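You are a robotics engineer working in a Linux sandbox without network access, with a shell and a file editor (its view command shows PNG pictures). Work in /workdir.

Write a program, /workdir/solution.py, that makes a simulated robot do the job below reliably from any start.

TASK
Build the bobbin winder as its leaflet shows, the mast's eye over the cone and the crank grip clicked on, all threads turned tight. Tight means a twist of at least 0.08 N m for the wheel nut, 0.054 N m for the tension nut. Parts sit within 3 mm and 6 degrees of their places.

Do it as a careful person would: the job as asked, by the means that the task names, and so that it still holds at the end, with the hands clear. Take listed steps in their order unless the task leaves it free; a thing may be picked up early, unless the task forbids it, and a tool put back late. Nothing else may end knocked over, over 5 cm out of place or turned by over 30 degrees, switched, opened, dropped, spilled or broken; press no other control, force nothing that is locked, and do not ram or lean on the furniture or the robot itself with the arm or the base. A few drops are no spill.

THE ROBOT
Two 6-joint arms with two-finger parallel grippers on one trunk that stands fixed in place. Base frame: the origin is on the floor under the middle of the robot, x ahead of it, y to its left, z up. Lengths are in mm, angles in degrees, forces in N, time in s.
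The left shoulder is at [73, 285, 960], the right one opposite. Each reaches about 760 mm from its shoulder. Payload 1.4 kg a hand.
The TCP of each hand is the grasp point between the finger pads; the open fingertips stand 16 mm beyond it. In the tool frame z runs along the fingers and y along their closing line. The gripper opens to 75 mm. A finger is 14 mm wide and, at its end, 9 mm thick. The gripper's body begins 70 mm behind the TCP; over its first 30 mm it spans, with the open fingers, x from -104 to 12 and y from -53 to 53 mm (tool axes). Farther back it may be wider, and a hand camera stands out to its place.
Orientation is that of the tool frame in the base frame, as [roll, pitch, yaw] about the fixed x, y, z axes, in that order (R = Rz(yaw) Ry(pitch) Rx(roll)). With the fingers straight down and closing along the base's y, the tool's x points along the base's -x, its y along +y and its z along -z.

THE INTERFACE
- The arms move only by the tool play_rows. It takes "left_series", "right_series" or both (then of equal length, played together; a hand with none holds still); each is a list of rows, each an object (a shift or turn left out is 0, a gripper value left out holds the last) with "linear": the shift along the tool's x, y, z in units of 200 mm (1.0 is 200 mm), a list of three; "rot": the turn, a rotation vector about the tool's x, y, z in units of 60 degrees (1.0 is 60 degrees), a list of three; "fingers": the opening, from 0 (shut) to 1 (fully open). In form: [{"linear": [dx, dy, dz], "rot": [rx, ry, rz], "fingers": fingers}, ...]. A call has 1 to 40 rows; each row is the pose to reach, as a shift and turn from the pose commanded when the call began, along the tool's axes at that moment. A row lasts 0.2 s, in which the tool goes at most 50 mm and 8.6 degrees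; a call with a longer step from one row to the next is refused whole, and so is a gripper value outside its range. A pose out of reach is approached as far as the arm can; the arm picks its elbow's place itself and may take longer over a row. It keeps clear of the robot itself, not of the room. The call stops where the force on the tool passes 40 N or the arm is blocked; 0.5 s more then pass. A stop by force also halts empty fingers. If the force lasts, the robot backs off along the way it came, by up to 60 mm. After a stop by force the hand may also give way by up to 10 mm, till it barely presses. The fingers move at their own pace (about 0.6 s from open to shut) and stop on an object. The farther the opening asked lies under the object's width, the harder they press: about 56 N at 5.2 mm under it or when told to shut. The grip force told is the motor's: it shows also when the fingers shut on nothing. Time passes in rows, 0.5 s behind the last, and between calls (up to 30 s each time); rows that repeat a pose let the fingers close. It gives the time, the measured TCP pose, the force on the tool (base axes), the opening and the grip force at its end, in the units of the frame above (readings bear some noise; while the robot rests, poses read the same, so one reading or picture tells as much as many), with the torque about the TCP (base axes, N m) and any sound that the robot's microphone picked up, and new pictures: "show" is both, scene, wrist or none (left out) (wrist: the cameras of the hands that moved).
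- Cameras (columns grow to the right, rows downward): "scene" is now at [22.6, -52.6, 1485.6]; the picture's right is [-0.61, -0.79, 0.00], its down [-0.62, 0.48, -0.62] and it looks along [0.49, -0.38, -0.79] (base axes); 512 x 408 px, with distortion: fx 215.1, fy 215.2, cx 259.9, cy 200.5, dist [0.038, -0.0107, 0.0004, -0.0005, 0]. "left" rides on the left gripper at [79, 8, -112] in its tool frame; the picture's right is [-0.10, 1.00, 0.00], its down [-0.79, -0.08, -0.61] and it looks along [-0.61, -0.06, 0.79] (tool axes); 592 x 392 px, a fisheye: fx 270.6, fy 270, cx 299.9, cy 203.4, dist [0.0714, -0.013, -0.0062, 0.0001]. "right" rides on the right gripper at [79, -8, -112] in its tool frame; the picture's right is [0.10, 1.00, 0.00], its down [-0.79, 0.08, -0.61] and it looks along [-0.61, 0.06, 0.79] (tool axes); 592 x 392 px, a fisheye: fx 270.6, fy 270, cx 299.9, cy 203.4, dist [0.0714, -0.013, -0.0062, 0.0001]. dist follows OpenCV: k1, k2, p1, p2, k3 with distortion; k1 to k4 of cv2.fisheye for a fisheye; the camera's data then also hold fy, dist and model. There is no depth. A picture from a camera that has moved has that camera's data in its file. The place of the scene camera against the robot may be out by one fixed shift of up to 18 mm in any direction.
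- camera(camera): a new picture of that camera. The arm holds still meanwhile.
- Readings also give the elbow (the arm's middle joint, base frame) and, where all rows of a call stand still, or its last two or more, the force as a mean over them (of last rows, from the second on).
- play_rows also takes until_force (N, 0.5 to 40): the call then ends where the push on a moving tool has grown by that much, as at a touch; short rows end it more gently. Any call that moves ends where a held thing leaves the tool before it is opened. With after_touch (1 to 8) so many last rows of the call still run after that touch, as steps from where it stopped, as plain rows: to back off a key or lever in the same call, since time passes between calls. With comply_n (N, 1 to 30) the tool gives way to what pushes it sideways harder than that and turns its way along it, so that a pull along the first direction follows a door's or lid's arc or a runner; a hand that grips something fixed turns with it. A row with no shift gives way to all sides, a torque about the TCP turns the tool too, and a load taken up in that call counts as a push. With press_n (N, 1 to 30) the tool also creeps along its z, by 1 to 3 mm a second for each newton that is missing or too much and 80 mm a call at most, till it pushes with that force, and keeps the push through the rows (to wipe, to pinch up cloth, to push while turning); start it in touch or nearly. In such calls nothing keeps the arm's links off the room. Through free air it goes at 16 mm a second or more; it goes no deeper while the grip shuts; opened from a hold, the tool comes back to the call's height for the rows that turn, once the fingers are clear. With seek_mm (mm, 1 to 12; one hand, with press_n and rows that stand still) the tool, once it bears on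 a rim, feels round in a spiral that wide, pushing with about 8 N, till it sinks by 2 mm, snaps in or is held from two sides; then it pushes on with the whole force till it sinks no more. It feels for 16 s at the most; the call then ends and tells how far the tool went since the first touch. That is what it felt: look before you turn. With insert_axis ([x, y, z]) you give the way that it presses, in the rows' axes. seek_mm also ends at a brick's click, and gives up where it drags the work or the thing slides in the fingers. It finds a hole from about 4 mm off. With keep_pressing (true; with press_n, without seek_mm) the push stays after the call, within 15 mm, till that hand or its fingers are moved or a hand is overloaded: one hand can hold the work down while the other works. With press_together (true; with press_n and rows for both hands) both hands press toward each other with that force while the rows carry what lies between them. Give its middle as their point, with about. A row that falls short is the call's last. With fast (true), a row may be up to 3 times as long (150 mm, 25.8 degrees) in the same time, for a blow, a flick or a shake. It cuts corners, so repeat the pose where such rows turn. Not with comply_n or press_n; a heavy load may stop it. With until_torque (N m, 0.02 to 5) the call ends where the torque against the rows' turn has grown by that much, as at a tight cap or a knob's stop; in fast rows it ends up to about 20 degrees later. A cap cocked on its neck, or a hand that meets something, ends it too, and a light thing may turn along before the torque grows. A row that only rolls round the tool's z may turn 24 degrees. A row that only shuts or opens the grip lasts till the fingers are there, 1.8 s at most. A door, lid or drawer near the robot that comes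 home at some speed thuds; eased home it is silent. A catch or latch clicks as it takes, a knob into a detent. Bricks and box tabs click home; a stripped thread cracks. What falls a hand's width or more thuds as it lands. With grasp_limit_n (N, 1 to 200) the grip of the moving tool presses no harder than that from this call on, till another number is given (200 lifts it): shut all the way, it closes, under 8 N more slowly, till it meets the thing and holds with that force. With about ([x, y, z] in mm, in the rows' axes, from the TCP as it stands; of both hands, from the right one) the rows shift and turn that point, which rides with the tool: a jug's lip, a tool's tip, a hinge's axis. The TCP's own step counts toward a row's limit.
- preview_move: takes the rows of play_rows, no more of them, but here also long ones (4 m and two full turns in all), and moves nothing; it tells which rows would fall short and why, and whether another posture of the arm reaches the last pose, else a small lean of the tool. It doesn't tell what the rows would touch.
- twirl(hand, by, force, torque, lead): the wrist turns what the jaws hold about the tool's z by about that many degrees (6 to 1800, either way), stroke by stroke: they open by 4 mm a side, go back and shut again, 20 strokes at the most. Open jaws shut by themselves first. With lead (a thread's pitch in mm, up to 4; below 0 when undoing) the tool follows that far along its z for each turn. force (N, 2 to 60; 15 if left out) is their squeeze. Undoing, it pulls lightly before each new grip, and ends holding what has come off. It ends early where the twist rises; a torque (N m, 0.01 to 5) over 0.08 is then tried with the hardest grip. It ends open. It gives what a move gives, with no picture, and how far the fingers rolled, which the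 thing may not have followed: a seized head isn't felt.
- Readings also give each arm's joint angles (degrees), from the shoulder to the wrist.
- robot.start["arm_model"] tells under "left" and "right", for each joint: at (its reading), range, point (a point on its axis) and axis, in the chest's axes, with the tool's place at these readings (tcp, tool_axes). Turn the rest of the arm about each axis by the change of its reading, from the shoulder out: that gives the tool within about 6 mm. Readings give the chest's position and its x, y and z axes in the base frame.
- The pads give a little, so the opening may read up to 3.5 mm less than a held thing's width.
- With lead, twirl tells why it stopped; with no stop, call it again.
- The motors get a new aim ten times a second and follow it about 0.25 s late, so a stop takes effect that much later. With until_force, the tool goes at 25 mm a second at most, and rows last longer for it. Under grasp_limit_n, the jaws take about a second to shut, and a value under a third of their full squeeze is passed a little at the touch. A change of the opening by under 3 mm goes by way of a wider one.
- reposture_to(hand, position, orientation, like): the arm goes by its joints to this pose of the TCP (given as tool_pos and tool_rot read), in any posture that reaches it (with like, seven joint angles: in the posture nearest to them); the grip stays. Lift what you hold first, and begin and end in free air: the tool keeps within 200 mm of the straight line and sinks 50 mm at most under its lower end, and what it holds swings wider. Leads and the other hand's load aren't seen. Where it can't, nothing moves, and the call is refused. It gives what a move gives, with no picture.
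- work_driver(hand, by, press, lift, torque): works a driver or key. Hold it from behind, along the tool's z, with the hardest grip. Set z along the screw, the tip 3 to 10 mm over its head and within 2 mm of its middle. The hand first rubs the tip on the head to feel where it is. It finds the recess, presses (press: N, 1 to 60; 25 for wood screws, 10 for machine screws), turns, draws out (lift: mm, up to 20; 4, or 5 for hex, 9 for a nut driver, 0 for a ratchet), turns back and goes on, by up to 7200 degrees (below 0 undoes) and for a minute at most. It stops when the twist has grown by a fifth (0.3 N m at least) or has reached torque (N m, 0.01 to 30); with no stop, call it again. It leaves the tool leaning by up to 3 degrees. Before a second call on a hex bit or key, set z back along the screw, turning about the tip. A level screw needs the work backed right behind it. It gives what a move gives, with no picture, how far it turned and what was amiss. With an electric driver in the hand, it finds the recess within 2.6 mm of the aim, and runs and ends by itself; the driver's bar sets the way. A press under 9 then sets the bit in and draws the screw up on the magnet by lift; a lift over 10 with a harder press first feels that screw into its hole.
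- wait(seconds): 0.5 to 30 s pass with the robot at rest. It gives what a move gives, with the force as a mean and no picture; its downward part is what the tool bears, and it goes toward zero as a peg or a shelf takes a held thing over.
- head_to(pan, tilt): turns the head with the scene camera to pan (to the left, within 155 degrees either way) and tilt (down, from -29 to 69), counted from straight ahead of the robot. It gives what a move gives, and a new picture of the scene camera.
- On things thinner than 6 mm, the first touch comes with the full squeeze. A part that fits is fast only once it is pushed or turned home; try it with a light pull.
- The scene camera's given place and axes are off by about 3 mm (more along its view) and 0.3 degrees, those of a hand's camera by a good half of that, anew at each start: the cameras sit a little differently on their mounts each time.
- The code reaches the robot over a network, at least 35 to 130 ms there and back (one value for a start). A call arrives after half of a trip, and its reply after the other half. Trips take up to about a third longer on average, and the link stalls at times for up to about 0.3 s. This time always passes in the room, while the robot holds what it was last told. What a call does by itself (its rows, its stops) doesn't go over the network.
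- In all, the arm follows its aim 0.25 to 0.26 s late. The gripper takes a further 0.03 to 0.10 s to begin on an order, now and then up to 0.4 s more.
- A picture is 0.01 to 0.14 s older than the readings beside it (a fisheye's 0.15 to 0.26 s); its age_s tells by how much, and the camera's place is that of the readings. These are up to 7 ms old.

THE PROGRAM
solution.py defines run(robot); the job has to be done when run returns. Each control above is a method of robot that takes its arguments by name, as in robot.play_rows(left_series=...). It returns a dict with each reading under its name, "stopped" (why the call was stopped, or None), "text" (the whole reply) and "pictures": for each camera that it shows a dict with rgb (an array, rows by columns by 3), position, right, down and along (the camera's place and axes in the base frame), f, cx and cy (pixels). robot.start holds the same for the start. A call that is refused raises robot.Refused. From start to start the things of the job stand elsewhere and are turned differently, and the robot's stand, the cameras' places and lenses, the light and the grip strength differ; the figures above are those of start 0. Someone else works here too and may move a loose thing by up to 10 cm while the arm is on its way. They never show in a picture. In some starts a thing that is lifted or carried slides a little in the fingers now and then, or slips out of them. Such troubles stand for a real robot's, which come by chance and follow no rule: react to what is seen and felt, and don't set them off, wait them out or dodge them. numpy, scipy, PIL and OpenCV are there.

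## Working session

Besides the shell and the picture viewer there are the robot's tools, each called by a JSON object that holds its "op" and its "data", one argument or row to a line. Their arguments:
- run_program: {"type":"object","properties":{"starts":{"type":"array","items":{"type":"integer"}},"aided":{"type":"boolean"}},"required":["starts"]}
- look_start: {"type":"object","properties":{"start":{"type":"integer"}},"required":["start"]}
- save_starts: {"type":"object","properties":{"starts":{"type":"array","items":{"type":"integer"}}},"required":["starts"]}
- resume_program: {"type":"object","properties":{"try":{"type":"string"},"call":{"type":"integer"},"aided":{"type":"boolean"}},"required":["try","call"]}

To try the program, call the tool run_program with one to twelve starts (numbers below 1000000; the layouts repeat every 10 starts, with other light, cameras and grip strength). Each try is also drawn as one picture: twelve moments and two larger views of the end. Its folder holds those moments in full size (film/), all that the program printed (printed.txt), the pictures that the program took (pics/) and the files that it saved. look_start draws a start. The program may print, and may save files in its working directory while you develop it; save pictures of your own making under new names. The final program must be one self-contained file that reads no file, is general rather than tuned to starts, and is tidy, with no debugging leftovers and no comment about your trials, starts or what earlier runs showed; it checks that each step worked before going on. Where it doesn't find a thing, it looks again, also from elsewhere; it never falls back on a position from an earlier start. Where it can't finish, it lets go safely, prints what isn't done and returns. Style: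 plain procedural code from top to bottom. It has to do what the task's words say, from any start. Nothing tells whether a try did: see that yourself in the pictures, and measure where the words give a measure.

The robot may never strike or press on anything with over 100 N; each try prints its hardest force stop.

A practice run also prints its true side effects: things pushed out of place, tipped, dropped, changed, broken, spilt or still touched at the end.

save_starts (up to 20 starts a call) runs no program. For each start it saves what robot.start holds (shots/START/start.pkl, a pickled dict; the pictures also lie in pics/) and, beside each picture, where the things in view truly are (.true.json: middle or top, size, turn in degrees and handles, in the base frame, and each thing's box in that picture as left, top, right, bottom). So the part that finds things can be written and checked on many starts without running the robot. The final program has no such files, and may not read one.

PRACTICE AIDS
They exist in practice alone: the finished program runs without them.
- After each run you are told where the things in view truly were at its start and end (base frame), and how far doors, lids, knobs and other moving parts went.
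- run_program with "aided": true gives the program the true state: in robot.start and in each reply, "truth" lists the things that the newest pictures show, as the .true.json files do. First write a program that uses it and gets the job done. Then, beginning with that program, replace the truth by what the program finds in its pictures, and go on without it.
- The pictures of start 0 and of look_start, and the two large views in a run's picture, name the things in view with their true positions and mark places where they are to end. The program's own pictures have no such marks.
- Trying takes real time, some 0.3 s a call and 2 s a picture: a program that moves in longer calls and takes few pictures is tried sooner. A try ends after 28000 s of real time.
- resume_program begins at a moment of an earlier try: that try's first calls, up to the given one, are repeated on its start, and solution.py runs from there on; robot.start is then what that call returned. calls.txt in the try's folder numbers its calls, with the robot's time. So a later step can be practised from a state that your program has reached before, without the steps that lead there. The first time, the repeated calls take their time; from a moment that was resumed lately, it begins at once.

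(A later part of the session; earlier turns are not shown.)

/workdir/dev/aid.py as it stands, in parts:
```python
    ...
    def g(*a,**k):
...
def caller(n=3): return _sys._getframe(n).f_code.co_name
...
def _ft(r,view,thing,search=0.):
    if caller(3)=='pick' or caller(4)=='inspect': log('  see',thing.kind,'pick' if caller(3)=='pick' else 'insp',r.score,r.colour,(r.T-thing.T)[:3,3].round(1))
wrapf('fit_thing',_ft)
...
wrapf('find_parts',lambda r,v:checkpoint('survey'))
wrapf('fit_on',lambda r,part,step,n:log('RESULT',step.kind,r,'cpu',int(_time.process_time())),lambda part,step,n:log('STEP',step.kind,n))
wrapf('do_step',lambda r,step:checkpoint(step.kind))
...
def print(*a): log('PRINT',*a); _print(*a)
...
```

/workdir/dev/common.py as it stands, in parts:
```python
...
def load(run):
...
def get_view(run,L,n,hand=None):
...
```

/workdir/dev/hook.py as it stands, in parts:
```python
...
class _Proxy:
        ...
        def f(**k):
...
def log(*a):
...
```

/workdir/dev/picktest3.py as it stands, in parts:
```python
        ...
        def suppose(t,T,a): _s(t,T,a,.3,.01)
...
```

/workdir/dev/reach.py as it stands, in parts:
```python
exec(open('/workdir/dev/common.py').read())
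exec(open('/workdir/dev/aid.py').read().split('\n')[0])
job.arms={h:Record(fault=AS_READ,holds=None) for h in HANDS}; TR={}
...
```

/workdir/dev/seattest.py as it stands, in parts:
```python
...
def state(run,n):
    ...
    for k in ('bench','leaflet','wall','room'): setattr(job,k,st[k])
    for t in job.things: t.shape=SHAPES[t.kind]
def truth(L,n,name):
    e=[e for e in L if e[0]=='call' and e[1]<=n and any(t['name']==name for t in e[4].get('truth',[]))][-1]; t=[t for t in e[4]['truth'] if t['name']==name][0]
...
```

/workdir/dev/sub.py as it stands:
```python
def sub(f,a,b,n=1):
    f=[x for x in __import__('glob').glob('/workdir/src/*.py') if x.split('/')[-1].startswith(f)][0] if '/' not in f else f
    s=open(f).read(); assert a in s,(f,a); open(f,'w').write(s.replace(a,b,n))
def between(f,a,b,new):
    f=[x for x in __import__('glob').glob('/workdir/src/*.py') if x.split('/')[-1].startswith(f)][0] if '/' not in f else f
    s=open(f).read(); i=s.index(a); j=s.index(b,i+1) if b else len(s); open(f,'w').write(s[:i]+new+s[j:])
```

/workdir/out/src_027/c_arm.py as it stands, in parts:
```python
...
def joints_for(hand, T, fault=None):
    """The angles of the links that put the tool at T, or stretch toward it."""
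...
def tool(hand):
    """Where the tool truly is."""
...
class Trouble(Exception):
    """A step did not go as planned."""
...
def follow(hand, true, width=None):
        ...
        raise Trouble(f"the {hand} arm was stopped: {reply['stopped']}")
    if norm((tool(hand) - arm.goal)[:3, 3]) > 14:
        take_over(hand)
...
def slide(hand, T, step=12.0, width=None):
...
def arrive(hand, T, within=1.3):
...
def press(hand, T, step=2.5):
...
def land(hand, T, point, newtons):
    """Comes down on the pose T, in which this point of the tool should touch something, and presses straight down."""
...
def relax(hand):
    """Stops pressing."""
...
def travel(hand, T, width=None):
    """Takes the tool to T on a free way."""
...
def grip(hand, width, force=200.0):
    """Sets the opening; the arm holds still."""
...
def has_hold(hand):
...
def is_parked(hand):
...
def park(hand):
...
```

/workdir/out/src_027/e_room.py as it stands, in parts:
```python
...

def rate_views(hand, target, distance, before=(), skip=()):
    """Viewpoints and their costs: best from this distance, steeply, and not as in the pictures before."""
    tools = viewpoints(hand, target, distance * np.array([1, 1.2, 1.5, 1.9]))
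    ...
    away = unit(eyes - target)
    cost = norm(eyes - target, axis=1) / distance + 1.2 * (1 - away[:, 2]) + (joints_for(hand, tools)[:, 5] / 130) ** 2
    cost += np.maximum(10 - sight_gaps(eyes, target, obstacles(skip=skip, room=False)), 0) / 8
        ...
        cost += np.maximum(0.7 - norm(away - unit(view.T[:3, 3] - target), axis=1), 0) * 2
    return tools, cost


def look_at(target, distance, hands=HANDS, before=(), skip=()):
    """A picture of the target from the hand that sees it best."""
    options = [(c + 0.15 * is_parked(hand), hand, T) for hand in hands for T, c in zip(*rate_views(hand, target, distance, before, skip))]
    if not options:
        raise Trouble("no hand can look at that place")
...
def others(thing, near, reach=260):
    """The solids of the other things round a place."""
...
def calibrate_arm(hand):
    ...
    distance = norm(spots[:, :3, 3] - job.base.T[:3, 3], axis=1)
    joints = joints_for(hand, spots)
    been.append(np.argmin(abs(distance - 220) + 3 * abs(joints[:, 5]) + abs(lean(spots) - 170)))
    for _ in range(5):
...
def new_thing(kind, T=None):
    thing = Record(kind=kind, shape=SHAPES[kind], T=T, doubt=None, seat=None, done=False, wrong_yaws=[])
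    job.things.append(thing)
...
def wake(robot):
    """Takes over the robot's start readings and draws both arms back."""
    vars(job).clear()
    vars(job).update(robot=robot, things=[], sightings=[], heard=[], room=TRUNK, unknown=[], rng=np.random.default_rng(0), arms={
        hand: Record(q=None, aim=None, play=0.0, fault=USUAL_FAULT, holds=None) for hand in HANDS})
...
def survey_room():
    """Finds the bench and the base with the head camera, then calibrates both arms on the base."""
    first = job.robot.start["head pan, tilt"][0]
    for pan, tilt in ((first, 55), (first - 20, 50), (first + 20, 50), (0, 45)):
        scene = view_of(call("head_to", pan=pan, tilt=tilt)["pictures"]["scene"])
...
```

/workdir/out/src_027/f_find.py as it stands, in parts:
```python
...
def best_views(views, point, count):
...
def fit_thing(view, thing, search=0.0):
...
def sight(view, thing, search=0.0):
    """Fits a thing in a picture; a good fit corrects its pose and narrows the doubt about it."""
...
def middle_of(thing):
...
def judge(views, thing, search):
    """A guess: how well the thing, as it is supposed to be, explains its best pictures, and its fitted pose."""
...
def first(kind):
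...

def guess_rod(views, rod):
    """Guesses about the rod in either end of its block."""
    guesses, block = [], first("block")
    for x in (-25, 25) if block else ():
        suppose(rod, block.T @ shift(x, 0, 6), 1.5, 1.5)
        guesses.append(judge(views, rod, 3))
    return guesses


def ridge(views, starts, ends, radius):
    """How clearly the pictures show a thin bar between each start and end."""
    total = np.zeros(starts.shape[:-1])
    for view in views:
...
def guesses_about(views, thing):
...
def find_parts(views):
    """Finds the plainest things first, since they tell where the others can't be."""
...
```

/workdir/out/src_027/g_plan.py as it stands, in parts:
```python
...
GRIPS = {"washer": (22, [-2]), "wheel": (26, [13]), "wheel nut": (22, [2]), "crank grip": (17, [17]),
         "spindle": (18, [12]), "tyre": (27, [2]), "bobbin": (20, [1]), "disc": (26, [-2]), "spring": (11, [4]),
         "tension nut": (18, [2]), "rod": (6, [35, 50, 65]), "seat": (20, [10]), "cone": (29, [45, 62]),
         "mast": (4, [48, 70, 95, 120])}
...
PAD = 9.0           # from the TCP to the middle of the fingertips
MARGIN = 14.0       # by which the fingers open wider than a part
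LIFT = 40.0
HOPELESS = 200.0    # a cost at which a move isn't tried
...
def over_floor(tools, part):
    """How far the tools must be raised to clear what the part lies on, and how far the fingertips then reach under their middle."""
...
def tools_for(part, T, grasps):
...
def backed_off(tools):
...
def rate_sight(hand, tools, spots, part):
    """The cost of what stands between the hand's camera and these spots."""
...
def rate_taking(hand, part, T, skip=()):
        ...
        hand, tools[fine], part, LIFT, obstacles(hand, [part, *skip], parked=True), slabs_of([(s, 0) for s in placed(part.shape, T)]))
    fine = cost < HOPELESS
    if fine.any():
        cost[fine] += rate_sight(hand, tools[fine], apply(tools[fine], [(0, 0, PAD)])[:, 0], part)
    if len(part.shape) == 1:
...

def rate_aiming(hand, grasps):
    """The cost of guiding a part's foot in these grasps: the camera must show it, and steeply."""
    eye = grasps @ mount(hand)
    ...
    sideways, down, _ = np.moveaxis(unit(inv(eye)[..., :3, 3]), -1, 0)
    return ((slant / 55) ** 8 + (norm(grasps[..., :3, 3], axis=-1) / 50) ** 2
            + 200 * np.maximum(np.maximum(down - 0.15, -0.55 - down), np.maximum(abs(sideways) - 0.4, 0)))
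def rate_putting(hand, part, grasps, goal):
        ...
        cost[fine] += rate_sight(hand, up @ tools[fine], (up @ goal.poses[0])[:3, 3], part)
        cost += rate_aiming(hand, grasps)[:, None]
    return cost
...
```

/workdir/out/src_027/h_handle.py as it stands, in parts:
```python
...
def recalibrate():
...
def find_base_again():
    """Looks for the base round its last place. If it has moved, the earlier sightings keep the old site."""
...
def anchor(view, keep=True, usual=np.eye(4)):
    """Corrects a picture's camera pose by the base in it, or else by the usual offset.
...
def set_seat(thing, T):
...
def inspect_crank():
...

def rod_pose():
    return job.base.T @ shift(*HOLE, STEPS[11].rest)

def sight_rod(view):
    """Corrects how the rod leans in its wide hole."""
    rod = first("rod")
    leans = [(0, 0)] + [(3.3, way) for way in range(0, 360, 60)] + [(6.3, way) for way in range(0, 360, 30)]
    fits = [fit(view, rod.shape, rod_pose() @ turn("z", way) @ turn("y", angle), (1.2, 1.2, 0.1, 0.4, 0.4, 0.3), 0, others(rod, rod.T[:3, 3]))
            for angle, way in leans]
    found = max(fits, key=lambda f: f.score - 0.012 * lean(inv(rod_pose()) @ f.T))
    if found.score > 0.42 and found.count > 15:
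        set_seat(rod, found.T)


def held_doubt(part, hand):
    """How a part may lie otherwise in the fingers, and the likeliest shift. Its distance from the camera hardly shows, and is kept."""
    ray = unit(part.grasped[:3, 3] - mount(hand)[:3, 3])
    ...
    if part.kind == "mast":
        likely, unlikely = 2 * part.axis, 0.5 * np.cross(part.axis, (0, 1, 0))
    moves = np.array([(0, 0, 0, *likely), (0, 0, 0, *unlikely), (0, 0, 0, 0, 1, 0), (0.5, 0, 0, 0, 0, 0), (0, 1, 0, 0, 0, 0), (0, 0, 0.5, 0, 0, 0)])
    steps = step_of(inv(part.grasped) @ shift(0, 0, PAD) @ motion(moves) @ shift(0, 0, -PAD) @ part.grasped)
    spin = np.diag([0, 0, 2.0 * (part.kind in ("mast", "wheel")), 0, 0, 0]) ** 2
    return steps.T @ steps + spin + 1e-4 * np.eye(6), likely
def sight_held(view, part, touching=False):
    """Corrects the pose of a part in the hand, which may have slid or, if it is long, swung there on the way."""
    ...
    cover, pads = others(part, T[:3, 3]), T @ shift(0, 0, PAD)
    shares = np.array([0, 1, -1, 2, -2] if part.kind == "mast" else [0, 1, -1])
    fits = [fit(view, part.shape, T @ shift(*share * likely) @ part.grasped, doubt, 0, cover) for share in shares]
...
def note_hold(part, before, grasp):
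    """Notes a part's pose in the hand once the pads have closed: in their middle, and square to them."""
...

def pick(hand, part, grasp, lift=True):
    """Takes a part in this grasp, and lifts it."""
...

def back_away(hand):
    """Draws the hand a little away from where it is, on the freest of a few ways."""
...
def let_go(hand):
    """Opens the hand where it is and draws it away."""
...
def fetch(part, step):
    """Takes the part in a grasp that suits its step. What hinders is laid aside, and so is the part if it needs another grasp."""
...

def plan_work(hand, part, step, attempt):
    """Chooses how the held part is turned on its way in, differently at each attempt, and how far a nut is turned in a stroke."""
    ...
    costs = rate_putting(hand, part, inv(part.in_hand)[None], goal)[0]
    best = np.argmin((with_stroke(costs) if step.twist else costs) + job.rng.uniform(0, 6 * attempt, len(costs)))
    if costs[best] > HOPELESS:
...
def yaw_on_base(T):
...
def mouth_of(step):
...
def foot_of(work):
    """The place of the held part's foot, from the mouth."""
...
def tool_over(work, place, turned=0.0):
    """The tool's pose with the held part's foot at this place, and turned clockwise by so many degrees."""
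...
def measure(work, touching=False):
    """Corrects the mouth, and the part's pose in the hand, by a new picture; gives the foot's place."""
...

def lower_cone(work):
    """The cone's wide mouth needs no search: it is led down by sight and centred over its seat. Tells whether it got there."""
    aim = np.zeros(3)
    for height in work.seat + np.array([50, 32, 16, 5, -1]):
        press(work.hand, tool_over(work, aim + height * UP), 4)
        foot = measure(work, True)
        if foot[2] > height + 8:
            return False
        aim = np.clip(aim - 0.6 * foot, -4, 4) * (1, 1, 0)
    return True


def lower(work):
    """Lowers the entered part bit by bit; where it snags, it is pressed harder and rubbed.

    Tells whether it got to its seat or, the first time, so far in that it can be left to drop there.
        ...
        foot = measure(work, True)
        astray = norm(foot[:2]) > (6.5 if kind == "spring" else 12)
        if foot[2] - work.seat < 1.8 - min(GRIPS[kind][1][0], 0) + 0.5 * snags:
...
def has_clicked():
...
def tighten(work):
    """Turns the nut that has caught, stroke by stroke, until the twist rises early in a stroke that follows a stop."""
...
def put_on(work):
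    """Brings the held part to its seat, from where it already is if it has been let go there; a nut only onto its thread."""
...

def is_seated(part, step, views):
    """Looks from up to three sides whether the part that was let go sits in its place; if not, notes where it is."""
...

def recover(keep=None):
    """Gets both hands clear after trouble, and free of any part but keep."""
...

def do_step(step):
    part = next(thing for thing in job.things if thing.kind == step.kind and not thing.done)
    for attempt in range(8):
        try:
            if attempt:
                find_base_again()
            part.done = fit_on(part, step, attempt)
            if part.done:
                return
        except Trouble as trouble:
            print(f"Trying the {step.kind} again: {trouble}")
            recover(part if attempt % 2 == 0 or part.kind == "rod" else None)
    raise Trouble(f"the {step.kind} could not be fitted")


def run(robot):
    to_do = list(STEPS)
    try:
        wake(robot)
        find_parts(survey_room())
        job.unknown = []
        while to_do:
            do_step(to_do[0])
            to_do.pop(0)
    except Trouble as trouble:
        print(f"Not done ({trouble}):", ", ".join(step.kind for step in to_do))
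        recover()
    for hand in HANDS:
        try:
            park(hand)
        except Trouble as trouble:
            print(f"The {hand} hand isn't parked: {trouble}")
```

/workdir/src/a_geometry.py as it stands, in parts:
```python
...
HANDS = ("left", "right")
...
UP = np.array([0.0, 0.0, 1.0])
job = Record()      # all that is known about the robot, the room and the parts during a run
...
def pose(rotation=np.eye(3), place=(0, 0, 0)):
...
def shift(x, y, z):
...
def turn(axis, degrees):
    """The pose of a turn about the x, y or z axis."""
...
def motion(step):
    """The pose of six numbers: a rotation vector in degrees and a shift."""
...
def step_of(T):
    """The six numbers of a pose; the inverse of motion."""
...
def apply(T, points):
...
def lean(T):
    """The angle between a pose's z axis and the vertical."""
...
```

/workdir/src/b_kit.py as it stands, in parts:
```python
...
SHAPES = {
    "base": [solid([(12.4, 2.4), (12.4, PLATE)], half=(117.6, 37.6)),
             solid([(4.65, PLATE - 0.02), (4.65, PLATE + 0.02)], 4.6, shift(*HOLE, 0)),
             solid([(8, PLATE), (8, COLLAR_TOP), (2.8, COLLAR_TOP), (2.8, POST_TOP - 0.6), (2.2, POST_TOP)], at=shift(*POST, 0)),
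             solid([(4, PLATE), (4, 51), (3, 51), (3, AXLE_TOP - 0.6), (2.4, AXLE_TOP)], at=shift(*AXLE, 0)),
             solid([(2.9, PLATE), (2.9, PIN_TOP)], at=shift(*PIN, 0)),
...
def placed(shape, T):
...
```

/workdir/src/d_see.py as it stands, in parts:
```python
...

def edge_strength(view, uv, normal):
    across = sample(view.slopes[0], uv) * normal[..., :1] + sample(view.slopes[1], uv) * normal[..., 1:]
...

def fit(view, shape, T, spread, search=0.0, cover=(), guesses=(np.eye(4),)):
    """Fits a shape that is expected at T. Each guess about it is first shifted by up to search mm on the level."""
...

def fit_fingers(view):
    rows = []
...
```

View /workdir/out/a.png

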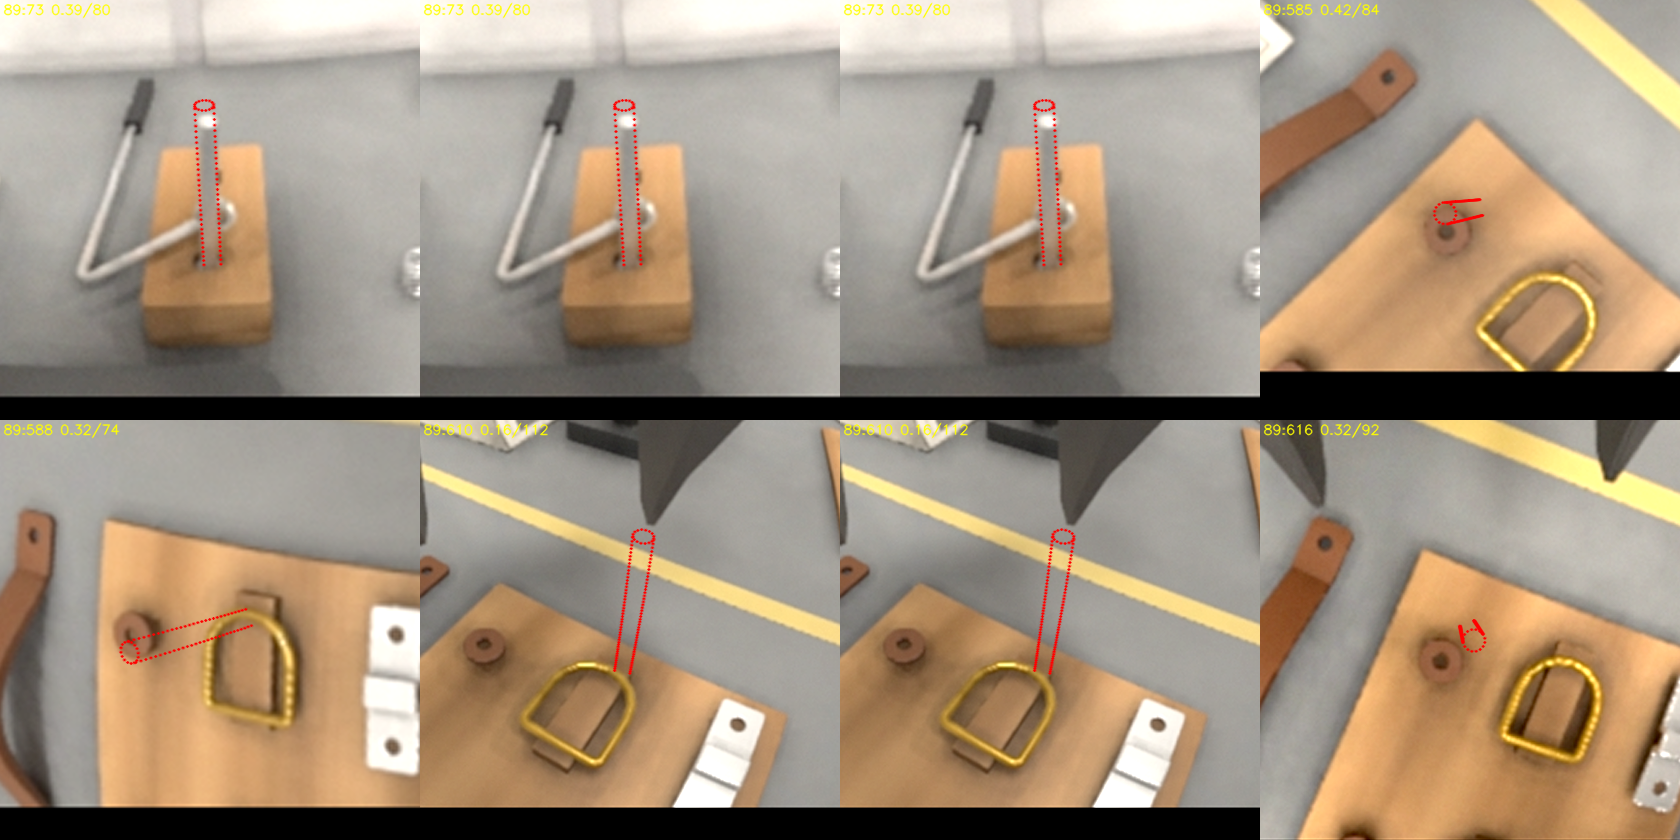

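```bash
cd /workdir; python - <<'E'
exec(open('/workdir/dev/seattest.py').read().split("if __name__")[0])
run,L=load('027_start89'); state(run,582); ns=[e[1] for e in L if e[0]=='view' and 582<e[1]<=610]; print(ns)
vs=[get_view(run,L,n) for n in ns]; block=first('block'); T0=block.T; block.T=None
print('bench pos',(inv(job.bench)@T0)[:3,3])
for k in (6,7,8):
    print(k,[(round(g.rating,2),(inv(job.bench)@g.T)[:2,3].round(0)) for g in guesses_about(vs[:k],block)][:4])
for r in sorted(glob.glob('/workdir/runs/02[457]*')):
    run,L=load(r.split('/')[-1]); 
    try: t=truth(L,80,'cone rod'); b=truth(L,80,'rod block')
    except Exception: continue
    print(r[-2:],t['tilt'],apply(inv(shift(*b['centre'][:2],740)@turn('z',b['yaw'])),t['centre']).round(1),end='; ')
E
```

```text
[585, 588, 591, 594, 597, 602, 605, 610]
bench pos [-104.72 -424.62    0.01]
6 [(np.float64(0.76), array([-104., -424.])), (np.float64(0.5), array([-136.,   80.])), (np.float64(0.5), array([-106., -482.])), (np.float64(0.44), array([-248., -248.]))]
7 [(np.float64(0.69), array([-112., -424.])), (np.float64(0.5), array([-136.,   80.])), (np.float64(0.46), array([-206.,   82.])), (np.float64(0.44), array([-248., -248.]))]
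8 [(np.float64(0.73), array([-148.,   84.])), (np.float64(0.69), array([-112., -424.])), (np.float64(0.45), array([-202.,   78.])), (np.float64(0.44), array([-248., -248.]))]
60 0 [-24.3  -0.2  48. ]; 63 1 [-326.1   -3.3   57. ]; 64 0 [-24.8   0.5  48. ]; 67 0 [-24.   -0.7  48. ]; 70 0 [-24.3  -0.2  48. ]; 72 0 [-25.5   0.4  48. ]; 74 0 [-24.8   0.5  48. ]; 76 0 [-25.5  -0.4  48. ]; 78 0 [-24.7  -0.8  48. ]; 82 0 [-25.5   0.4  48. ]; 83 0 [-25.   -0.6  48. ]; 86 0 [-25.5  -0.4  48. ]; 
```

```bash
cd /workdir; python - <<'E'
exec(open('dev/sub.py').read())
# --- arm
sub('c','[:3, 3]) > 14:','[:3, 3]) > 22:')
# --- seeing
between('d','def fit(view,','def fit_fingers','''def outline_strength(view, shape, T, poses, cover):
    """How strongly the picture shows the outline that the shape has at T, when it is moved to each of these poses."""
    E, _, normal = visible_edges(view, shape, T, cover)
    if len(E) <= 8:
        return np.zeros(len(poses))
    some = slice(None, None, len(E) // 110 + 1)
    places = pixels(view, apply(poses, E[some, :3]))
    across = sample(view.slopes[0], places) * normal[some, :1] + sample(view.slopes[1], places) * normal[some, 1:]
    return (np.minimum(norm(across, axis=-1), 0.1) * shown(view, places)) @ E[some, 9] / E[some, 9].sum()


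def fit(view, shape, T, spread, search=0.0, cover=(), guesses=(np.eye(4),)):
    """Fits a shape that is expected at T. Each guess about it is first shifted by up to search mm on the level."""
    starts, distance = [(0, T)], norm(T[:3, 3] - view.T[:3, 3])
    reaches = (7, 5, 4, 3, 3, 2, 2) if len(guesses) > 1 else (4, 3, 3, 2, 2)
    if shape is SHAPES["cone"] and norm((T - view.T)[:2, 3]) > 0.35 * distance:
        view, shape, reaches = only_orange(view), WINDING, (9, 6, 4, 3, 2, 2)
    if search:
        grid = np.arange(0, search + 0.1, distance / 200)
        grid = np.r_[-grid[:0:-1], grid]
        shifts = np.stack(np.meshgrid(grid, grid, [0]), -1).reshape(-1, 3)
        for start in T @ np.array(guesses):
            scores = outline_strength(view, shape, start, pose(place=shifts) @ start, cover)
            scores *= 1 - 0.2 * (norm(shifts, axis=1) / search) ** 2
            for _ in range(max(3 // len(guesses), 1) if scores.any() else 0):
                best = shifts[np.argmax(scores)]
                starts.append((scores.max(), shift(*best) @ start))
                scores[norm(shifts - best, axis=1) < distance / 70] = 0
    starts.sort(key=lambda start: -start[0])
    return max((fit_edges(view, lambda at: visible_edges(view, shape, at, cover), start, spread, reaches, T)
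                for rating, start in starts[:4] if rating >= 0.8 * starts[0][0]), key=lambda found: found.score)


def leaning(views, shape, T, most, cover):
    """The pose T, leaned about its foot by up to most degrees to where the pictures show the shape best."""
    tips = np.stack(np.meshgrid(*[np.linspace(-1, 1, 25)] * 2), -1).reshape(-1, 2)
    tips = tips[norm(tips, axis=1) <= 1]
    poses = T @ motion(np.pad(most * tips, ((0, 0), (0, 4))))
    scores = sum(outline_strength(view, shape, T, poses, cover) for view in views)
    return poses[np.argmax((scores + 0.001) * (1 - 0.1 * norm(tips, axis=1)))]


''')
between('d','def edge_strength','def outline_strength','')
# --- finding
between('f','def guess_rod','def ridge','''def guess_rod(views, rod):
    """Guesses about the rod in either end of its block, where it may lean."""
    block = first("block")
    guesses = []
    for T in block.T @ shift(np.array([-25, 25]), 0, 6) if block else ():
        suppose(rod, leaning(best_views(views, apply(T, 42 * UP), 3), rod.shape, T, 9, others(rod, T[:3, 3])), 1.5, 1.5)
        guesses.append(judge(views, rod, 3))
        guesses[-1].rating += 0.1
    return guesses


''')
E
cat > dev/rodtest2.py <<'E'
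exec(open('/workdir/dev/seattest.py').read().split("if __name__")[0])
for r in sorted(glob.glob('/workdir/runs/02[57]*')):
    run,L=load(r.split('/')[-1]); ck=sorted(int(f.split('_')[-1][:-4]) for f in glob.glob(run+'/ckpt*'))
    if not ck: continue
    state(run,ck[0]); ns=[e[1] for e in L if e[0]=='view' and e[1]<=ck[0] and e[2]['hand']]; ns=ns[12:] if len(ns)>17 else ns[6:]
    vs=[get_view(run,L,n) for n in ns[::-1]][::-1]; st=pickle.load(open(f'{run}/ckpt_{ck[0]}.pkl','rb'))[0]; job.arms=st['arms']
    for v in vs: v.T=eye_of(v)
    rod=[t for t in job.things if t.kind=='rod'][0]; gs=guesses_about(vs[:6],rod); t=truth(L,ck[0]+200,'cone rod') if 0 else None
    print(r[-2:],len(vs),[(round(float(g.rating),2),round(float(lean(g.T)),1)) for g in gs],[(round(float(g.rating),2),round(float(lean(g.T)),1)) for g in guesses_about(vs,rod)])
E
python dev/rodtest2.py
```

```text
70 11 [(0.93, 0.1), (0.34, 8.6)] [(0.92, 0.3), (0.34, 8.8)]
72 10 [(0.92, 0.5), (0.53, 8.7)] [(0.88, 0.3), (0.46, 8.8)]
74 9 [(0.93, 0.6), (0.48, 7.2)] [(0.93, 0.6), (0.56, 3.7)]
76 11 [(0.8, 0.2), (0.32, 8.7)] [(0.95, 0.2), (0.44, 7.1)]
78 8 [(0.96, 1.3), (0.34, 0.7)] [(0.97, 0.4), (0.35, 8.3)]
81 9 [(0.9, 0.7), (0.46, 7.8)] [(0.93, 0.4), (0.52, 2.8)]
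82 8 [(0.95, 0.4), (0.58, 8.6)] [(0.96, 0.1), (0.46, 4.5)]
83 11 [(1.0, 2.4), (0.45, 8.8)] [(0.87, 3.0), (0.49, 9.0)]
84 9 [(0.83, 0.4), (0.3, 8.4)] [(0.89, 0.2), (0.5, 5.4)]
85 9 [(0.88, 2.2), (0.51, 8.2)] [(0.94, 0.5), (0.47, 7.1)]
86 11 [(0.87, 0.4), (0.38, 9.0)] [(1.02, 0.5), (0.4, 1.0)]
87 8 [(1.01, 0.6), (0.42, 3.4)] [(1.01, 0.6), (0.42, 3.4)]
88 9 [(0.95, 0.3), (0.3, 0.1)] [(0.93, 0.5), (0.35, 8.7)]
89 9 [(0.73, 4.7), (0.52, 7.8)] [(0.86, 7.0), (0.44, 8.3)]
```

```bash
cd /workdir; python - <<'E'
exec(open('dev/sub.py').read())
# --- views
sub('e','''def rate_views(hand, target, distance, before=(), skip=()):
    """Viewpoints and their costs: best from this distance, steeply, and not as in the pictures before."""''','''def rate_views(hand, target, distance, before, skip, steepness):
    """Viewpoints and their costs: best from this distance, this steeply, and not as in the pictures before."""''')
sub('e','1.2 * (1 - away[:, 2]) +','1.2 * abs(steepness - away[:, 2]) +')
sub('e','''    return tools, cost


def look_at(target, distance, hands=HANDS, before=(), skip=()):
    """A picture of the target from the hand that sees it best."""
    options = [(c + 0.15 * is_parked(hand), hand, T) for hand in hands for T, c in zip(*rate_views(hand, target, distance, before, skip))]
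''','''    return tools, cost + job.rng.uniform(0, 0.15 * job.attempt, len(cost))


def look_at(target, distance, hands=HANDS, before=(), skip=(), steepness=1.0):
    """A picture of the target from the hand that sees it best."""
    options = [(cost + 0.15 * is_parked(hand), hand, T) for hand in hands
               for T, cost in zip(*rate_views(hand, target, distance, before, skip, steepness))]
''')
sub('e','''    joints = joints_for(hand, spots)
    been.append''','''    distance, joints = distance + job.rng.uniform(0, 60 * job.attempt, len(spots)), joints_for(hand, spots)
    been.append''')
sub('e','done=False, wrong_yaws=[])','done=False, wrong_yaws=[], missed=[])')
sub('e','unknown=[], rng=','unknown=[], attempt=0, rng=')
sub('e','''    first = job.robot.start["head pan, tilt"][0]
''','''    first, job.things, job.sightings = job.robot.start["head pan, tilt"][0], [], []
''')
# --- planning
sub('g','''    fine = cost < HOPELESS
    if fine.any():
        cost[fine] += rate_sight(hand, tools[fine], apply''','''    for missed in part.missed:
        cost += 25 * (norm((tools - missed)[..., :3, :3], axis=(-2, -1)) < 0.6)
    fine = cost < HOPELESS
    if fine.any():
        cost[fine] += rate_sight(hand, tools[fine], apply''')
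sub('g','''def rate_aiming(hand, grasps):
    """The cost of guiding a part's foot in these grasps: the camera must show it, and steeply."""''','''def rate_aiming(hand, part, grasps):
    """The cost of guiding a part's foot in these grasps: the camera must show it, steeply, but past the cone's own top."""''')
sub('g','''    return ((slant / 55) ** 8 + (norm''','''    return ((slant / 55) ** 8 + (part.kind == "cone") * 2 * np.maximum(25 - slant, 0) + (norm''')
sub('g','rate_aiming(hand, grasps)[:, None]','rate_aiming(hand, part, grasps)[:, None]')
# --- handling
between('h','def sight_rod','def held_doubt','''def sight_rod(view):
    """Corrects how the rod leans in its wide hole, if the picture clearly shows another lean."""
    rod = first("rod")
    found, known = fit_seated([view], rod, rod_pose()), fit(view, rod.shape, rod.T, np.full(6, 0.3), 0, others(rod, rod.T[:3, 3]))
    if found.score > max(0.45, known.score + 0.1) and known.count > 40:
        set_seat(rod, found.T)


''')
sub('h','''def rod_pose():''','''def fit_seated(views, part, T):
    """Fits a part that should sit at T in all these pictures; gives its mean score and pose."""
    cover, play = others(part, T[:3, 3]), {"rod": 6.5, "mast": 3.0}.get(part.kind)
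    doubt = {"cone": (1, 1, 1.5, 3, 3, 1), "mast": (0.7, 0.7, 4, 0.6, 0.6, 1)}.get(part.kind, (1, 1, 1.5, 0.6, 0.6, 1))
    T = leaning(views, part.shape, T, play, cover) if play else T
    fits = [fit(view, part.shape, T, doubt, 0, cover) for view in views]
    return Record(score=np.mean([found.score * (found.count > 15) for found in fits]),
                  T=T @ motion(np.mean([step_of(inv(T) @ found.T) for found in fits], 0)))


def rod_pose():''')
sub('h','''Its distance from the camera hardly shows, and is kept."""''','''A small part's distance hardly shows, and is kept."""''')
sub('h','''        likely, unlikely = 2 * part.axis, 0.5 * np.cross(part.axis, (0, 1, 0))
''','''        likely, unlikely = 2 * part.axis, 0.5 * np.cross(part.axis, (0, 1, 0))
    if part.kind == "cone":
        likely, unlikely = 4 * part.axis, 2 * np.cross(part.axis, (0, 1, 0))
''')
sub('h','''[0, 1, -1, 2, -2] if part.kind == "mast" else''','''[0, 1, -1, 2, -2] if part.kind in ("mast", "cone") else''')
between('h','def pick(','def back_away','''def approach(hand, part, grasp):
    """Brings the open fingers round the part by sight. A second look counts half, since the fingers then hide some of it."""
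    height, touch = middle_of(part)[2], over_floor(part.T @ grasp, part)[0] > 1
    travel(hand, backed_off(tools_for(part, part.T, grasp)), GRIPS[part.kind][0] + MARGIN)
    for search, share in ((8, 1.0), (0, 0.5)):
        seen, part.T = part.T, shift(0, 0, height - middle_of(part)[2]) @ part.T
        found = fit_thing(look(hand), part, search)
        good = found.good or found.score > 0.55
        part.T = seen @ motion(good * share * step_of(inv(seen) @ found.T))
        if search and not good and part.seat is None:
            raise Trouble(f"the {part.kind} isn't where it was")
        target = shift(0, 0, 4 * touch) @ tools_for(part, part.T, grasp)
        if norm((tool(hand) - target)[:3, 3] * (1, 1, 1 - 0.6 * touch)) > 1.6:
            arrive(hand, target)
    if touch:
        land(hand, tools_for(part, part.T, grasp), PAD * UP, 2)
        relax(hand)


def pick(hand, part, grasp, lift=True):
    """Takes a part in this grasp, and lifts it. A grasp that fails is shunned from then on."""
    arm, width = job.arms[hand], GRIPS[part.kind][0]
    part.missed.append(part.T @ grasp)
    approach(hand, part, grasp)
    before = inv(tool(hand)) @ part.T
    grip(hand, 0)
    if not (has_hold(hand) and 0.6 * width - 2 < arm.width < 1.3 * width + 7):
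        part.seat = None
        raise Trouble(f"the fingers missed the {part.kind}")
    part.missed.pop()
    note_hold(part, before, grasp)
    arm.holds = part
    if lift:
        part.seat = None
        slide(hand, shift(0, 0, LIFT) @ tool(hand), 8)
        part.clearness = sight_held(look(hand), part).score


''')
sub('h','def plan_work(hand, part, step, attempt):','def plan_work(hand, part, step):')
sub('h','job.rng.uniform(0, 6 * attempt, len(costs))','job.rng.uniform(0, 6 * job.attempt, len(costs))')
between('h','def lower_cone','def lower(','''def lower_cone(work):
    """The cone's wide mouth needs no search: it is led down by sight and centred on its seat. Tells whether it got there."""
    aim, start = np.zeros(3), foot_of(work)[2] - work.seat
    for height in [h for h in (50, 32, 16, 5) if h < start + 6] + [-1, 4, -1, 4, -1]:
        press(work.hand, tool_over(work, aim + (work.seat + height) * UP), 4)
        foot = measure(work, True)
        if foot[2] - work.seat > height + 8:
            return False
        if height < 0 and norm(foot[:2]) < 1.3:
            break
        aim = np.clip(aim - 0.6 * foot, -4, 4) * (1, 1, 0)
    return True


''')
sub('h','(6.5 if kind == "spring" else 12)','(5.5 if kind == "spring" else 12)')
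between('h','def is_seated','def recover','''def fit_mounted(views, part, step, yaw):
    """Fits of a part that was let go over its place: resting there, and ever higher up."""
    rests = mouth_of(step) @ shift(0, 0, step.rest - step.mouth) @ turn("z", yaw + np.arange(0, 360, 90 if part.kind == "mast" else 360))
    fits = [fit_seated(views, part, T) for T in rests]
    best = np.argmax([found.score + 0.05 * (found is fits[0]) for found in fits])
    return [fits[best]] + [fit_seated(views, part, rests[best] @ shift(0, 0, rise)) for rise in np.arange(3, 2 + step.mouth - step.rest, 3)]


def is_seated(part, step, views):
    """Looks from up to three sides whether the part that was let go sits in its place; if not, notes where it is."""
    yaw = 90 * np.round(yaw_on_base(part.T) / 90) if part.kind == "mast" else yaw_on_base(part.T)
    rest, tall = mouth_of(step) @ shift(0, 0, step.rest - step.mouth) @ turn("z", yaw), part.kind in ("rod", "cone", "mast")
    for count in (1, 2, 3):
        set_seat(part, rest)
        if len(views) < count:
            views.append(look_at(middle_of(part), 200 + 40 * tall, HANDS, views, [part], 1 - 0.35 * tall))
        anchor(views[-1])
        if count > 1 or part.kind not in ("rod", "mast"):
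            fits = fit_mounted(views, part, step, yaw)
            best = max(fits, key=lambda found: found.score + 0.12 * (found is fits[0]))
            if best.score > 0.42 and norm((best.T - rest)[:3, 3]) < (2 if part.kind == "cone" else 2.5):
                set_seat(part, best.T)
                return True
    guesses = []
    for T, doubt, search in [(best.T, 0.5, 0)] + [(rest, 8, 16)] * (not tall):
        suppose(part, T, doubt)
        guesses.append(judge(views, part, search))
    best = max(guesses, key=lambda guess: guess.rating)
    if best.rating > 0.52:
        set_seat(part, best.T)
        return norm((best.T - rest)[:3, 3]) < 2
    job.unknown = [(s, 0.0) for s in placed(part.shape, rest)]
    try:
        find_again(part)
    except Trouble:
        print(f"The {part.kind} shows poorly in its place, and nowhere else.")
        set_seat(part, rest)
    job.unknown = []
    return part.seat is not None


def eye_is_over_cone(mast):
    yaw = 90 * round(yaw_on_base(mast.T) / 90) % 360
    mast.wrong_yaws += [yaw] if yaw else []
    return yaw == 0


def fit_on(part, step):
    """One attempt at a step of the leaflet; tells whether the part then sits in its place."""
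    hand = next((hand for hand in HANDS if job.arms[hand].holds is part), None)
    if not hand and part.seat is None and part.T is not None and norm((part.T - mouth_of(step))[:2, 3]) < 20:
        seated = is_seated(part, step, []) and not step.twist
    else:
        if step.host == "wheel" and not hand:
            inspect_crank()
        work = plan_work(hand or fetch(part, step), part, step)
        put_on(work)
        if step.twist:
            tighten(work)
        set_seat(part, mouth_of(step) @ shift(0, 0, work.seat) @ turn("z", work.yaw))
        let_go(work.hand)
        seated = step.kind == "crank grip" and has_clicked() or is_seated(part, step, [look(work.hand)])
    recalibrate()
    if step.kind == "crank grip":
        return seated and has_clicked()
    return seated and (step.kind != "mast" or eye_is_over_cone(part))


''')
between('h','def do_step',None,'''def do_step(step):
    part = next(thing for thing in job.things if thing.kind == step.kind and not thing.done)
    for job.attempt in range(10):
        try:
            if job.attempt:
                find_base_again()
            part.done = fit_on(part, step)
            if part.done:
                return
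        except Trouble as trouble:
            print(f"Trying the {step.kind} again: {trouble}")
            recover(part if job.attempt % 2 == 0 or part.kind == "rod" else None)
    raise Trouble(f"the {step.kind} could not be fitted")


def get_ready():
    for job.attempt in range(4):
        try:
            find_parts(survey_room())
            job.unknown = []
            return
        except Trouble as trouble:
            print(f"Looking round again: {trouble}")
            recover()
    raise Trouble("the work place could not be surveyed")


def run(robot):
    to_do = list(STEPS)
    try:
        wake(robot)
        get_ready()
        while to_do:
            do_step(to_do[0])
            to_do.pop(0)
    except Trouble as trouble:
        print(f"Not done ({trouble}):", ", ".join(step.kind for step in to_do))
        recover()
    for hand in HANDS:
        try:
            park(hand)
        except Trouble as trouble:
            print(f"The {hand} hand isn't parked: {trouble}")
''')
A='/workdir/dev/aid.py'
sub(A,"lambda r,part,step,n:log('RESULT'","lambda r,part,step:log('RESULT'")
sub(A,"lambda part,step,n:log('STEP',step.kind,n))","lambda part,step:log('STEP',step.kind,job.attempt))")
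sub(A,"if caller(3)=='pick' or caller(4)=='inspect': log('  see',thing.kind,'pick' if caller(3)=='pick'","if caller(3)=='approach' or caller(4)=='inspect': log('  see',thing.kind,'pick' if caller(3)=='approach'")
sub('/workdir/dev/seattest.py',"t.shape=SHAPES[t.kind]\n","t.shape=SHAPES[t.kind]; t.missed=[]\n    job.attempt=0\n")
E
cat > dev/seattest2.py <<'E'
# replays is_seated on the logged pictures
exec(open('/workdir/dev/seattest.py').read().split("if __name__")[0])
import re
class Out(Exception): pass
for run in sorted(glob.glob('/workdir/runs/'+sys.argv[1])):
    lines=open(run+'/log.txt').read().split('\n'); run,L=load(run.split('/')[-1]); last=0; allv=[e[1] for e in L if e[0]=='view']; yaw=0
    for i,l in enumerate(lines):
        if not l.startswith('['): continue
        n=int(l[1:].split()[0]); m=re.search(r'STEP (.*) \d',l)
        if m: kind=m[1]; last=n+3
        if 'work yaw' in l: yaw=float(l.split()[4])
        if ' touch ' in l or 'lowered' in l: last=n
        if ' seated ' in l and kind in sys.argv[2].split(','):
            state(run,last-1 if last<n else n-1); part=[t for t in job.things if t.kind==kind and not t.done][0]; step=STEPS[sum(t.done for t in job.things)]; assert step.kind==kind
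            ns=[k for k in allv if last<k<=n+(7 if kind=='mast' else 0)][:3]; vs=[get_view(run,L,k) for k in ns]; it=iter(vs[1:]); used=[]
            def look_at(*a,**k):
                try: return next(it)
                except StopIteration: raise Out()
            def find_again(t): raise Trouble('x')
            _fm=globals().get('_fm') or fit_mounted
            def fit_mounted(*a): r=_fm(*a); used.append((round(float(r[0].score),2),round(float(max(f.score for f in r[1:])),2))); return r
            part.T=job.base.T@turn('z',yaw); views=vs[:1]; t0=time.time()
            try: ok=is_seated(part,step,views)
            except Out: ok='more'
            off=step_of(inv(mouth_of(step)@shift(0,0,step.rest-step.mouth))@part.T)
            print(run[-2:],n,kind,ok,len(views),used,'off',off[3:].round(1),'lean',round(float(lean(inv(job.base.T)@part.T)),1),'yaw',round(float(yaw_on_base(part.T))),'|',l.split('seated')[1].split('seen')[0],l.split('true')[1],f'{time.time()-t0:.1f}s')
E
python dev/seattest2.py '02[57]_*' mast,cone,spring,rod
```

```text
70 411 spring True 2 [(0.38, 0.45), (0.48, 0.5)] off [-0.2 -0.2 -0. ] lean 0.3 yaw 110 |  True   [-0.8 -0.7 -0.   0. ] 0.9s
70 531 rod more 1 [] off [ 0. -0.  0.] lean 0.0 yaw -140 |  True   [ 0.3 -0.9 -0.5  0. ] 0.1s
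70 1080 cone True 1 [(0.68, 0.66)] off [ 1.2 -0.   0.3] lean 0.9 yaw 150 |  True   [ 0.5 -1.8  0.5  0. ] 1.4s
70 1151 mast True 2 [(0.62, 0.59)] off [0.3 0.3 0.4] lean 1.4 yaw 1 |  False   [51.9 -8.4 50.9  2. ] 2.1s
72 772 spring True 1 [(0.45, 0.39)] off [ 0. -0. -0.] lean 0.1 yaw -100 |  True   [ 0.3 -0.1 -0.   0. ] 0.3s
72 953 rod more 1 [] off [0. 0. 0.] lean 0.0 yaw 10 |  True   [-0.1  0.1 -0.5  0. ] 0.1s
74 631 spring True 1 [(0.48, 0.52)] off [-0.3  0.3 -0.3] lean 0.1 yaw 130 |  True   [-2.  -0.5  0.   0. ] 0.3s
74 839 rod more 1 [] off [0. 0. 0.] lean 0.0 yaw -160 |  True   [-0.4  0.7 -0.5  0. ] 0.1s
74 1121 cone False 3 [(0.54, 0.57), (0.52, 0.56), (0.53, 0.54)] off [ 2.3 -2.1  0.4] lean 0.3 yaw 60 |  False   [ 1.1 -2.3  0.5  0. ] 8.5s
74 1147 cone False 3 [(0.53, 0.5), (0.54, 0.53), (0.52, 0.52)] off [ 2.1 -1.1  0.3] lean 0.5 yaw 60 |  True   [ 1.  -0.8  0.5  0. ] 8.3s
76 458 spring True 3 [(0.29, 0.42), (0.4, 0.38), (0.42, 0.36)] off [ 0.1 -0.2 -0.1] lean 0.1 yaw 130 |  True   [ 0.3 -1.3 -0.   0. ] 1.7s
76 620 rod more 1 [] off [-0. -0.  0.] lean 0.0 yaw -160 |  True   [ 0.4 -0.4 -0.5  0. ] 0.1s
76 1101 cone more 1 [(0.37, 0.57)] off [-0.  0.  0.] lean 0.0 yaw 120 |  True   [1.2 0.1 0.5 0. ] 1.3s
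78 516 spring True 1 [(0.54, 0.49)] off [-0.1  0.2 -0.2] lean 0.3 yaw 100 |  True   [-0.8  0.8 -0.   0. ] 0.3s
78 632 rod more 1 [] off [0. 0. 0.] lean 0.0 yaw 180 |  True   [-0.6  0.3 -0.5  0. ] 0.1s
78 1341 cone more 1 [(0.58, 0.52)] off [0. 0. 0.] lean 0.0 yaw 80 |  True   [-0.2  1.9  0.5  0. ] 1.2s
81 473 spring True 1 [(0.54, 0.53)] off [-0.  -0.2  0. ] lean 0.1 yaw 110 |  True 1   [ 0.3  0.6 -0.   0. ] 0.3s
81 596 rod more 1 [] off [0. 0. 0.] lean 0.0 yaw -160 |  True 1   [-0.8  0.1 -0.5  0. ] 0.1s
81 679 cone True 1 [(0.79, 0.79)] off [-0.1  0.2  0.5] lean 0.4 yaw 130 |  True 1   [-0.8  0.1  0.5  0. ] 1.3s
81 755 mast True 2 [(0.64, 0.64)] off [0.3 0.2 0.4] lean 1.9 yaw 1 |  True 2   [-1.6 -1.3 -1.1  2. ] 1.8s
82 466 spring True 1 [(0.46, 0.42)] off [ 0. -0.  0.] lean 0.3 yaw -80 |  True 1   [ 0.2 -1.5  0.   0. ] 0.3s
82 692 rod more 1 [] off [ 0. -0.  0.] lean 0.0 yaw 10 |  True 1   [ 0.5 -0.7 -0.5  0. ] 0.1s
82 778 cone more 1 [(0.75, 0.74)] off [0. 0. 0.] lean 0.0 yaw -50 |  True 1   [-3.2 -2.5  0.5  0. ] 1.3s
82 858 mast True 2 [(0.63, 0.63)] off [-0.1  0.1  0.5] lean 1.6 yaw -180 |  False 3   [109.1  26.2  44.5   2. ] 1.8s
83 429 spring True 1 [(0.56, 0.61)] off [ 0.   0.  -0.1] lean 0.0 yaw -140 |  True 1   [ 0. -1. -0.  0.] 0.4s
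83 623 rod more 1 [] off [0. 0. 0.] lean 0.0 yaw -140 |  True 1   [ 0.   1.  -0.5  0. ] 0.1s
83 797 cone False 3 [(0.78, 0.77), (0.71, 0.7), (0.63, 0.62)] off [2.2 2.8 0.4] lean 0.4 yaw 150 |  True 3   [2.  4.  0.5 0. ] 7.9s
83 875 mast True 2 [(0.61, 0.64)] off [ 0.  -0.  -0.4] lean 1.2 yaw 0 |  True 2   [-0.8 -0.6 -0.9  1. ] 1.8s
84 502 spring True 1 [(0.62, 0.52)] off [-0.1 -0.  -0.4] lean 0.1 yaw 110 |  True 1   [-0.5 -1.8 -0.   0. ] 0.5s
84 628 rod more 1 [] off [0. 0. 0.] lean 0.0 yaw -150 |  True 1   [ 0.4  0.  -0.5  0. ] 0.1s
84 691 cone more 2 [(0.75, 0.67), (0.65, 0.6)] off [0. 0. 0.] lean 0.0 yaw 120 |  True 2   [1.7 1.5 0.5 0. ] 3.7s
84 816 mast True 2 [(0.62, 0.49)] off [ 0.   0.3 -0.4] lean 1.6 yaw 0 |  True 3   [-1.7 -1.3 -1.   2. ] 1.8s
85 467 spring True 1 [(0.56, 0.47)] off [-0.   0.1 -0.2] lean 0.2 yaw 100 |  True 1   [-0.5  1.  -0.   0. ] 0.3s
85 579 rod more 1 [] off [0. 0. 0.] lean 0.0 yaw -150 |  True 1   [ 0.2  0.8 -0.5  0. ] 0.1s
85 790 cone True 1 [(0.73, 0.71)] off [ 0.2 -0.3  0.2] lean 0.6 yaw 160 |  True 1   [-0.5  0.1  0.5  0. ] 1.4s
86 485 spring False 3 [(0.41, 0.46), (0.37, 0.46), (0.37, 0.43)] off [ 7.4  2.7 -0.1] lean 0.0 yaw 130 |  False 3   [9.2 3.  0.  0. ] 1.9s
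87 459 spring True 1 [(0.5, 0.41)] off [ 0.1  0.2 -0.5] lean 0.2 yaw -50 |  True 1   [ 0.2  1.2 -0.   0. ] 0.3s
87 579 rod more 1 [] off [0. 0. 0.] lean 0.0 yaw 30 |  True 1   [-0.5  1.3 -0.5  0. ] 0.1s
87 637 cone True 1 [(0.5, 0.51)] off [ 0.1 -1.6  0.4] lean 1.1 yaw -60 |  True 1   [-0.2  0.3  0.5  0. ] 1.3s
87 706 mast True 2 [(0.6, 0.55)] off [ 0.  -0.  -0.3] lean 1.9 yaw 90 |  True 2   [ 1.1 -0.7 -0.6  2. ] 2.2s
87 747 mast True 2 [(0.64, 0.61)] off [ 0.2 -0.1  0.1] lean 1.1 yaw 1 |  True 1   [ 0.6 -0.1  0.3  1. ] 1.8s
89 468 spring True 1 [(0.59, 0.55)] off [ 0.1 -0.1 -0.2] lean 0.4 yaw -60 |  True 1   [0.3 0.3 0.  0. ] 0.3s
```

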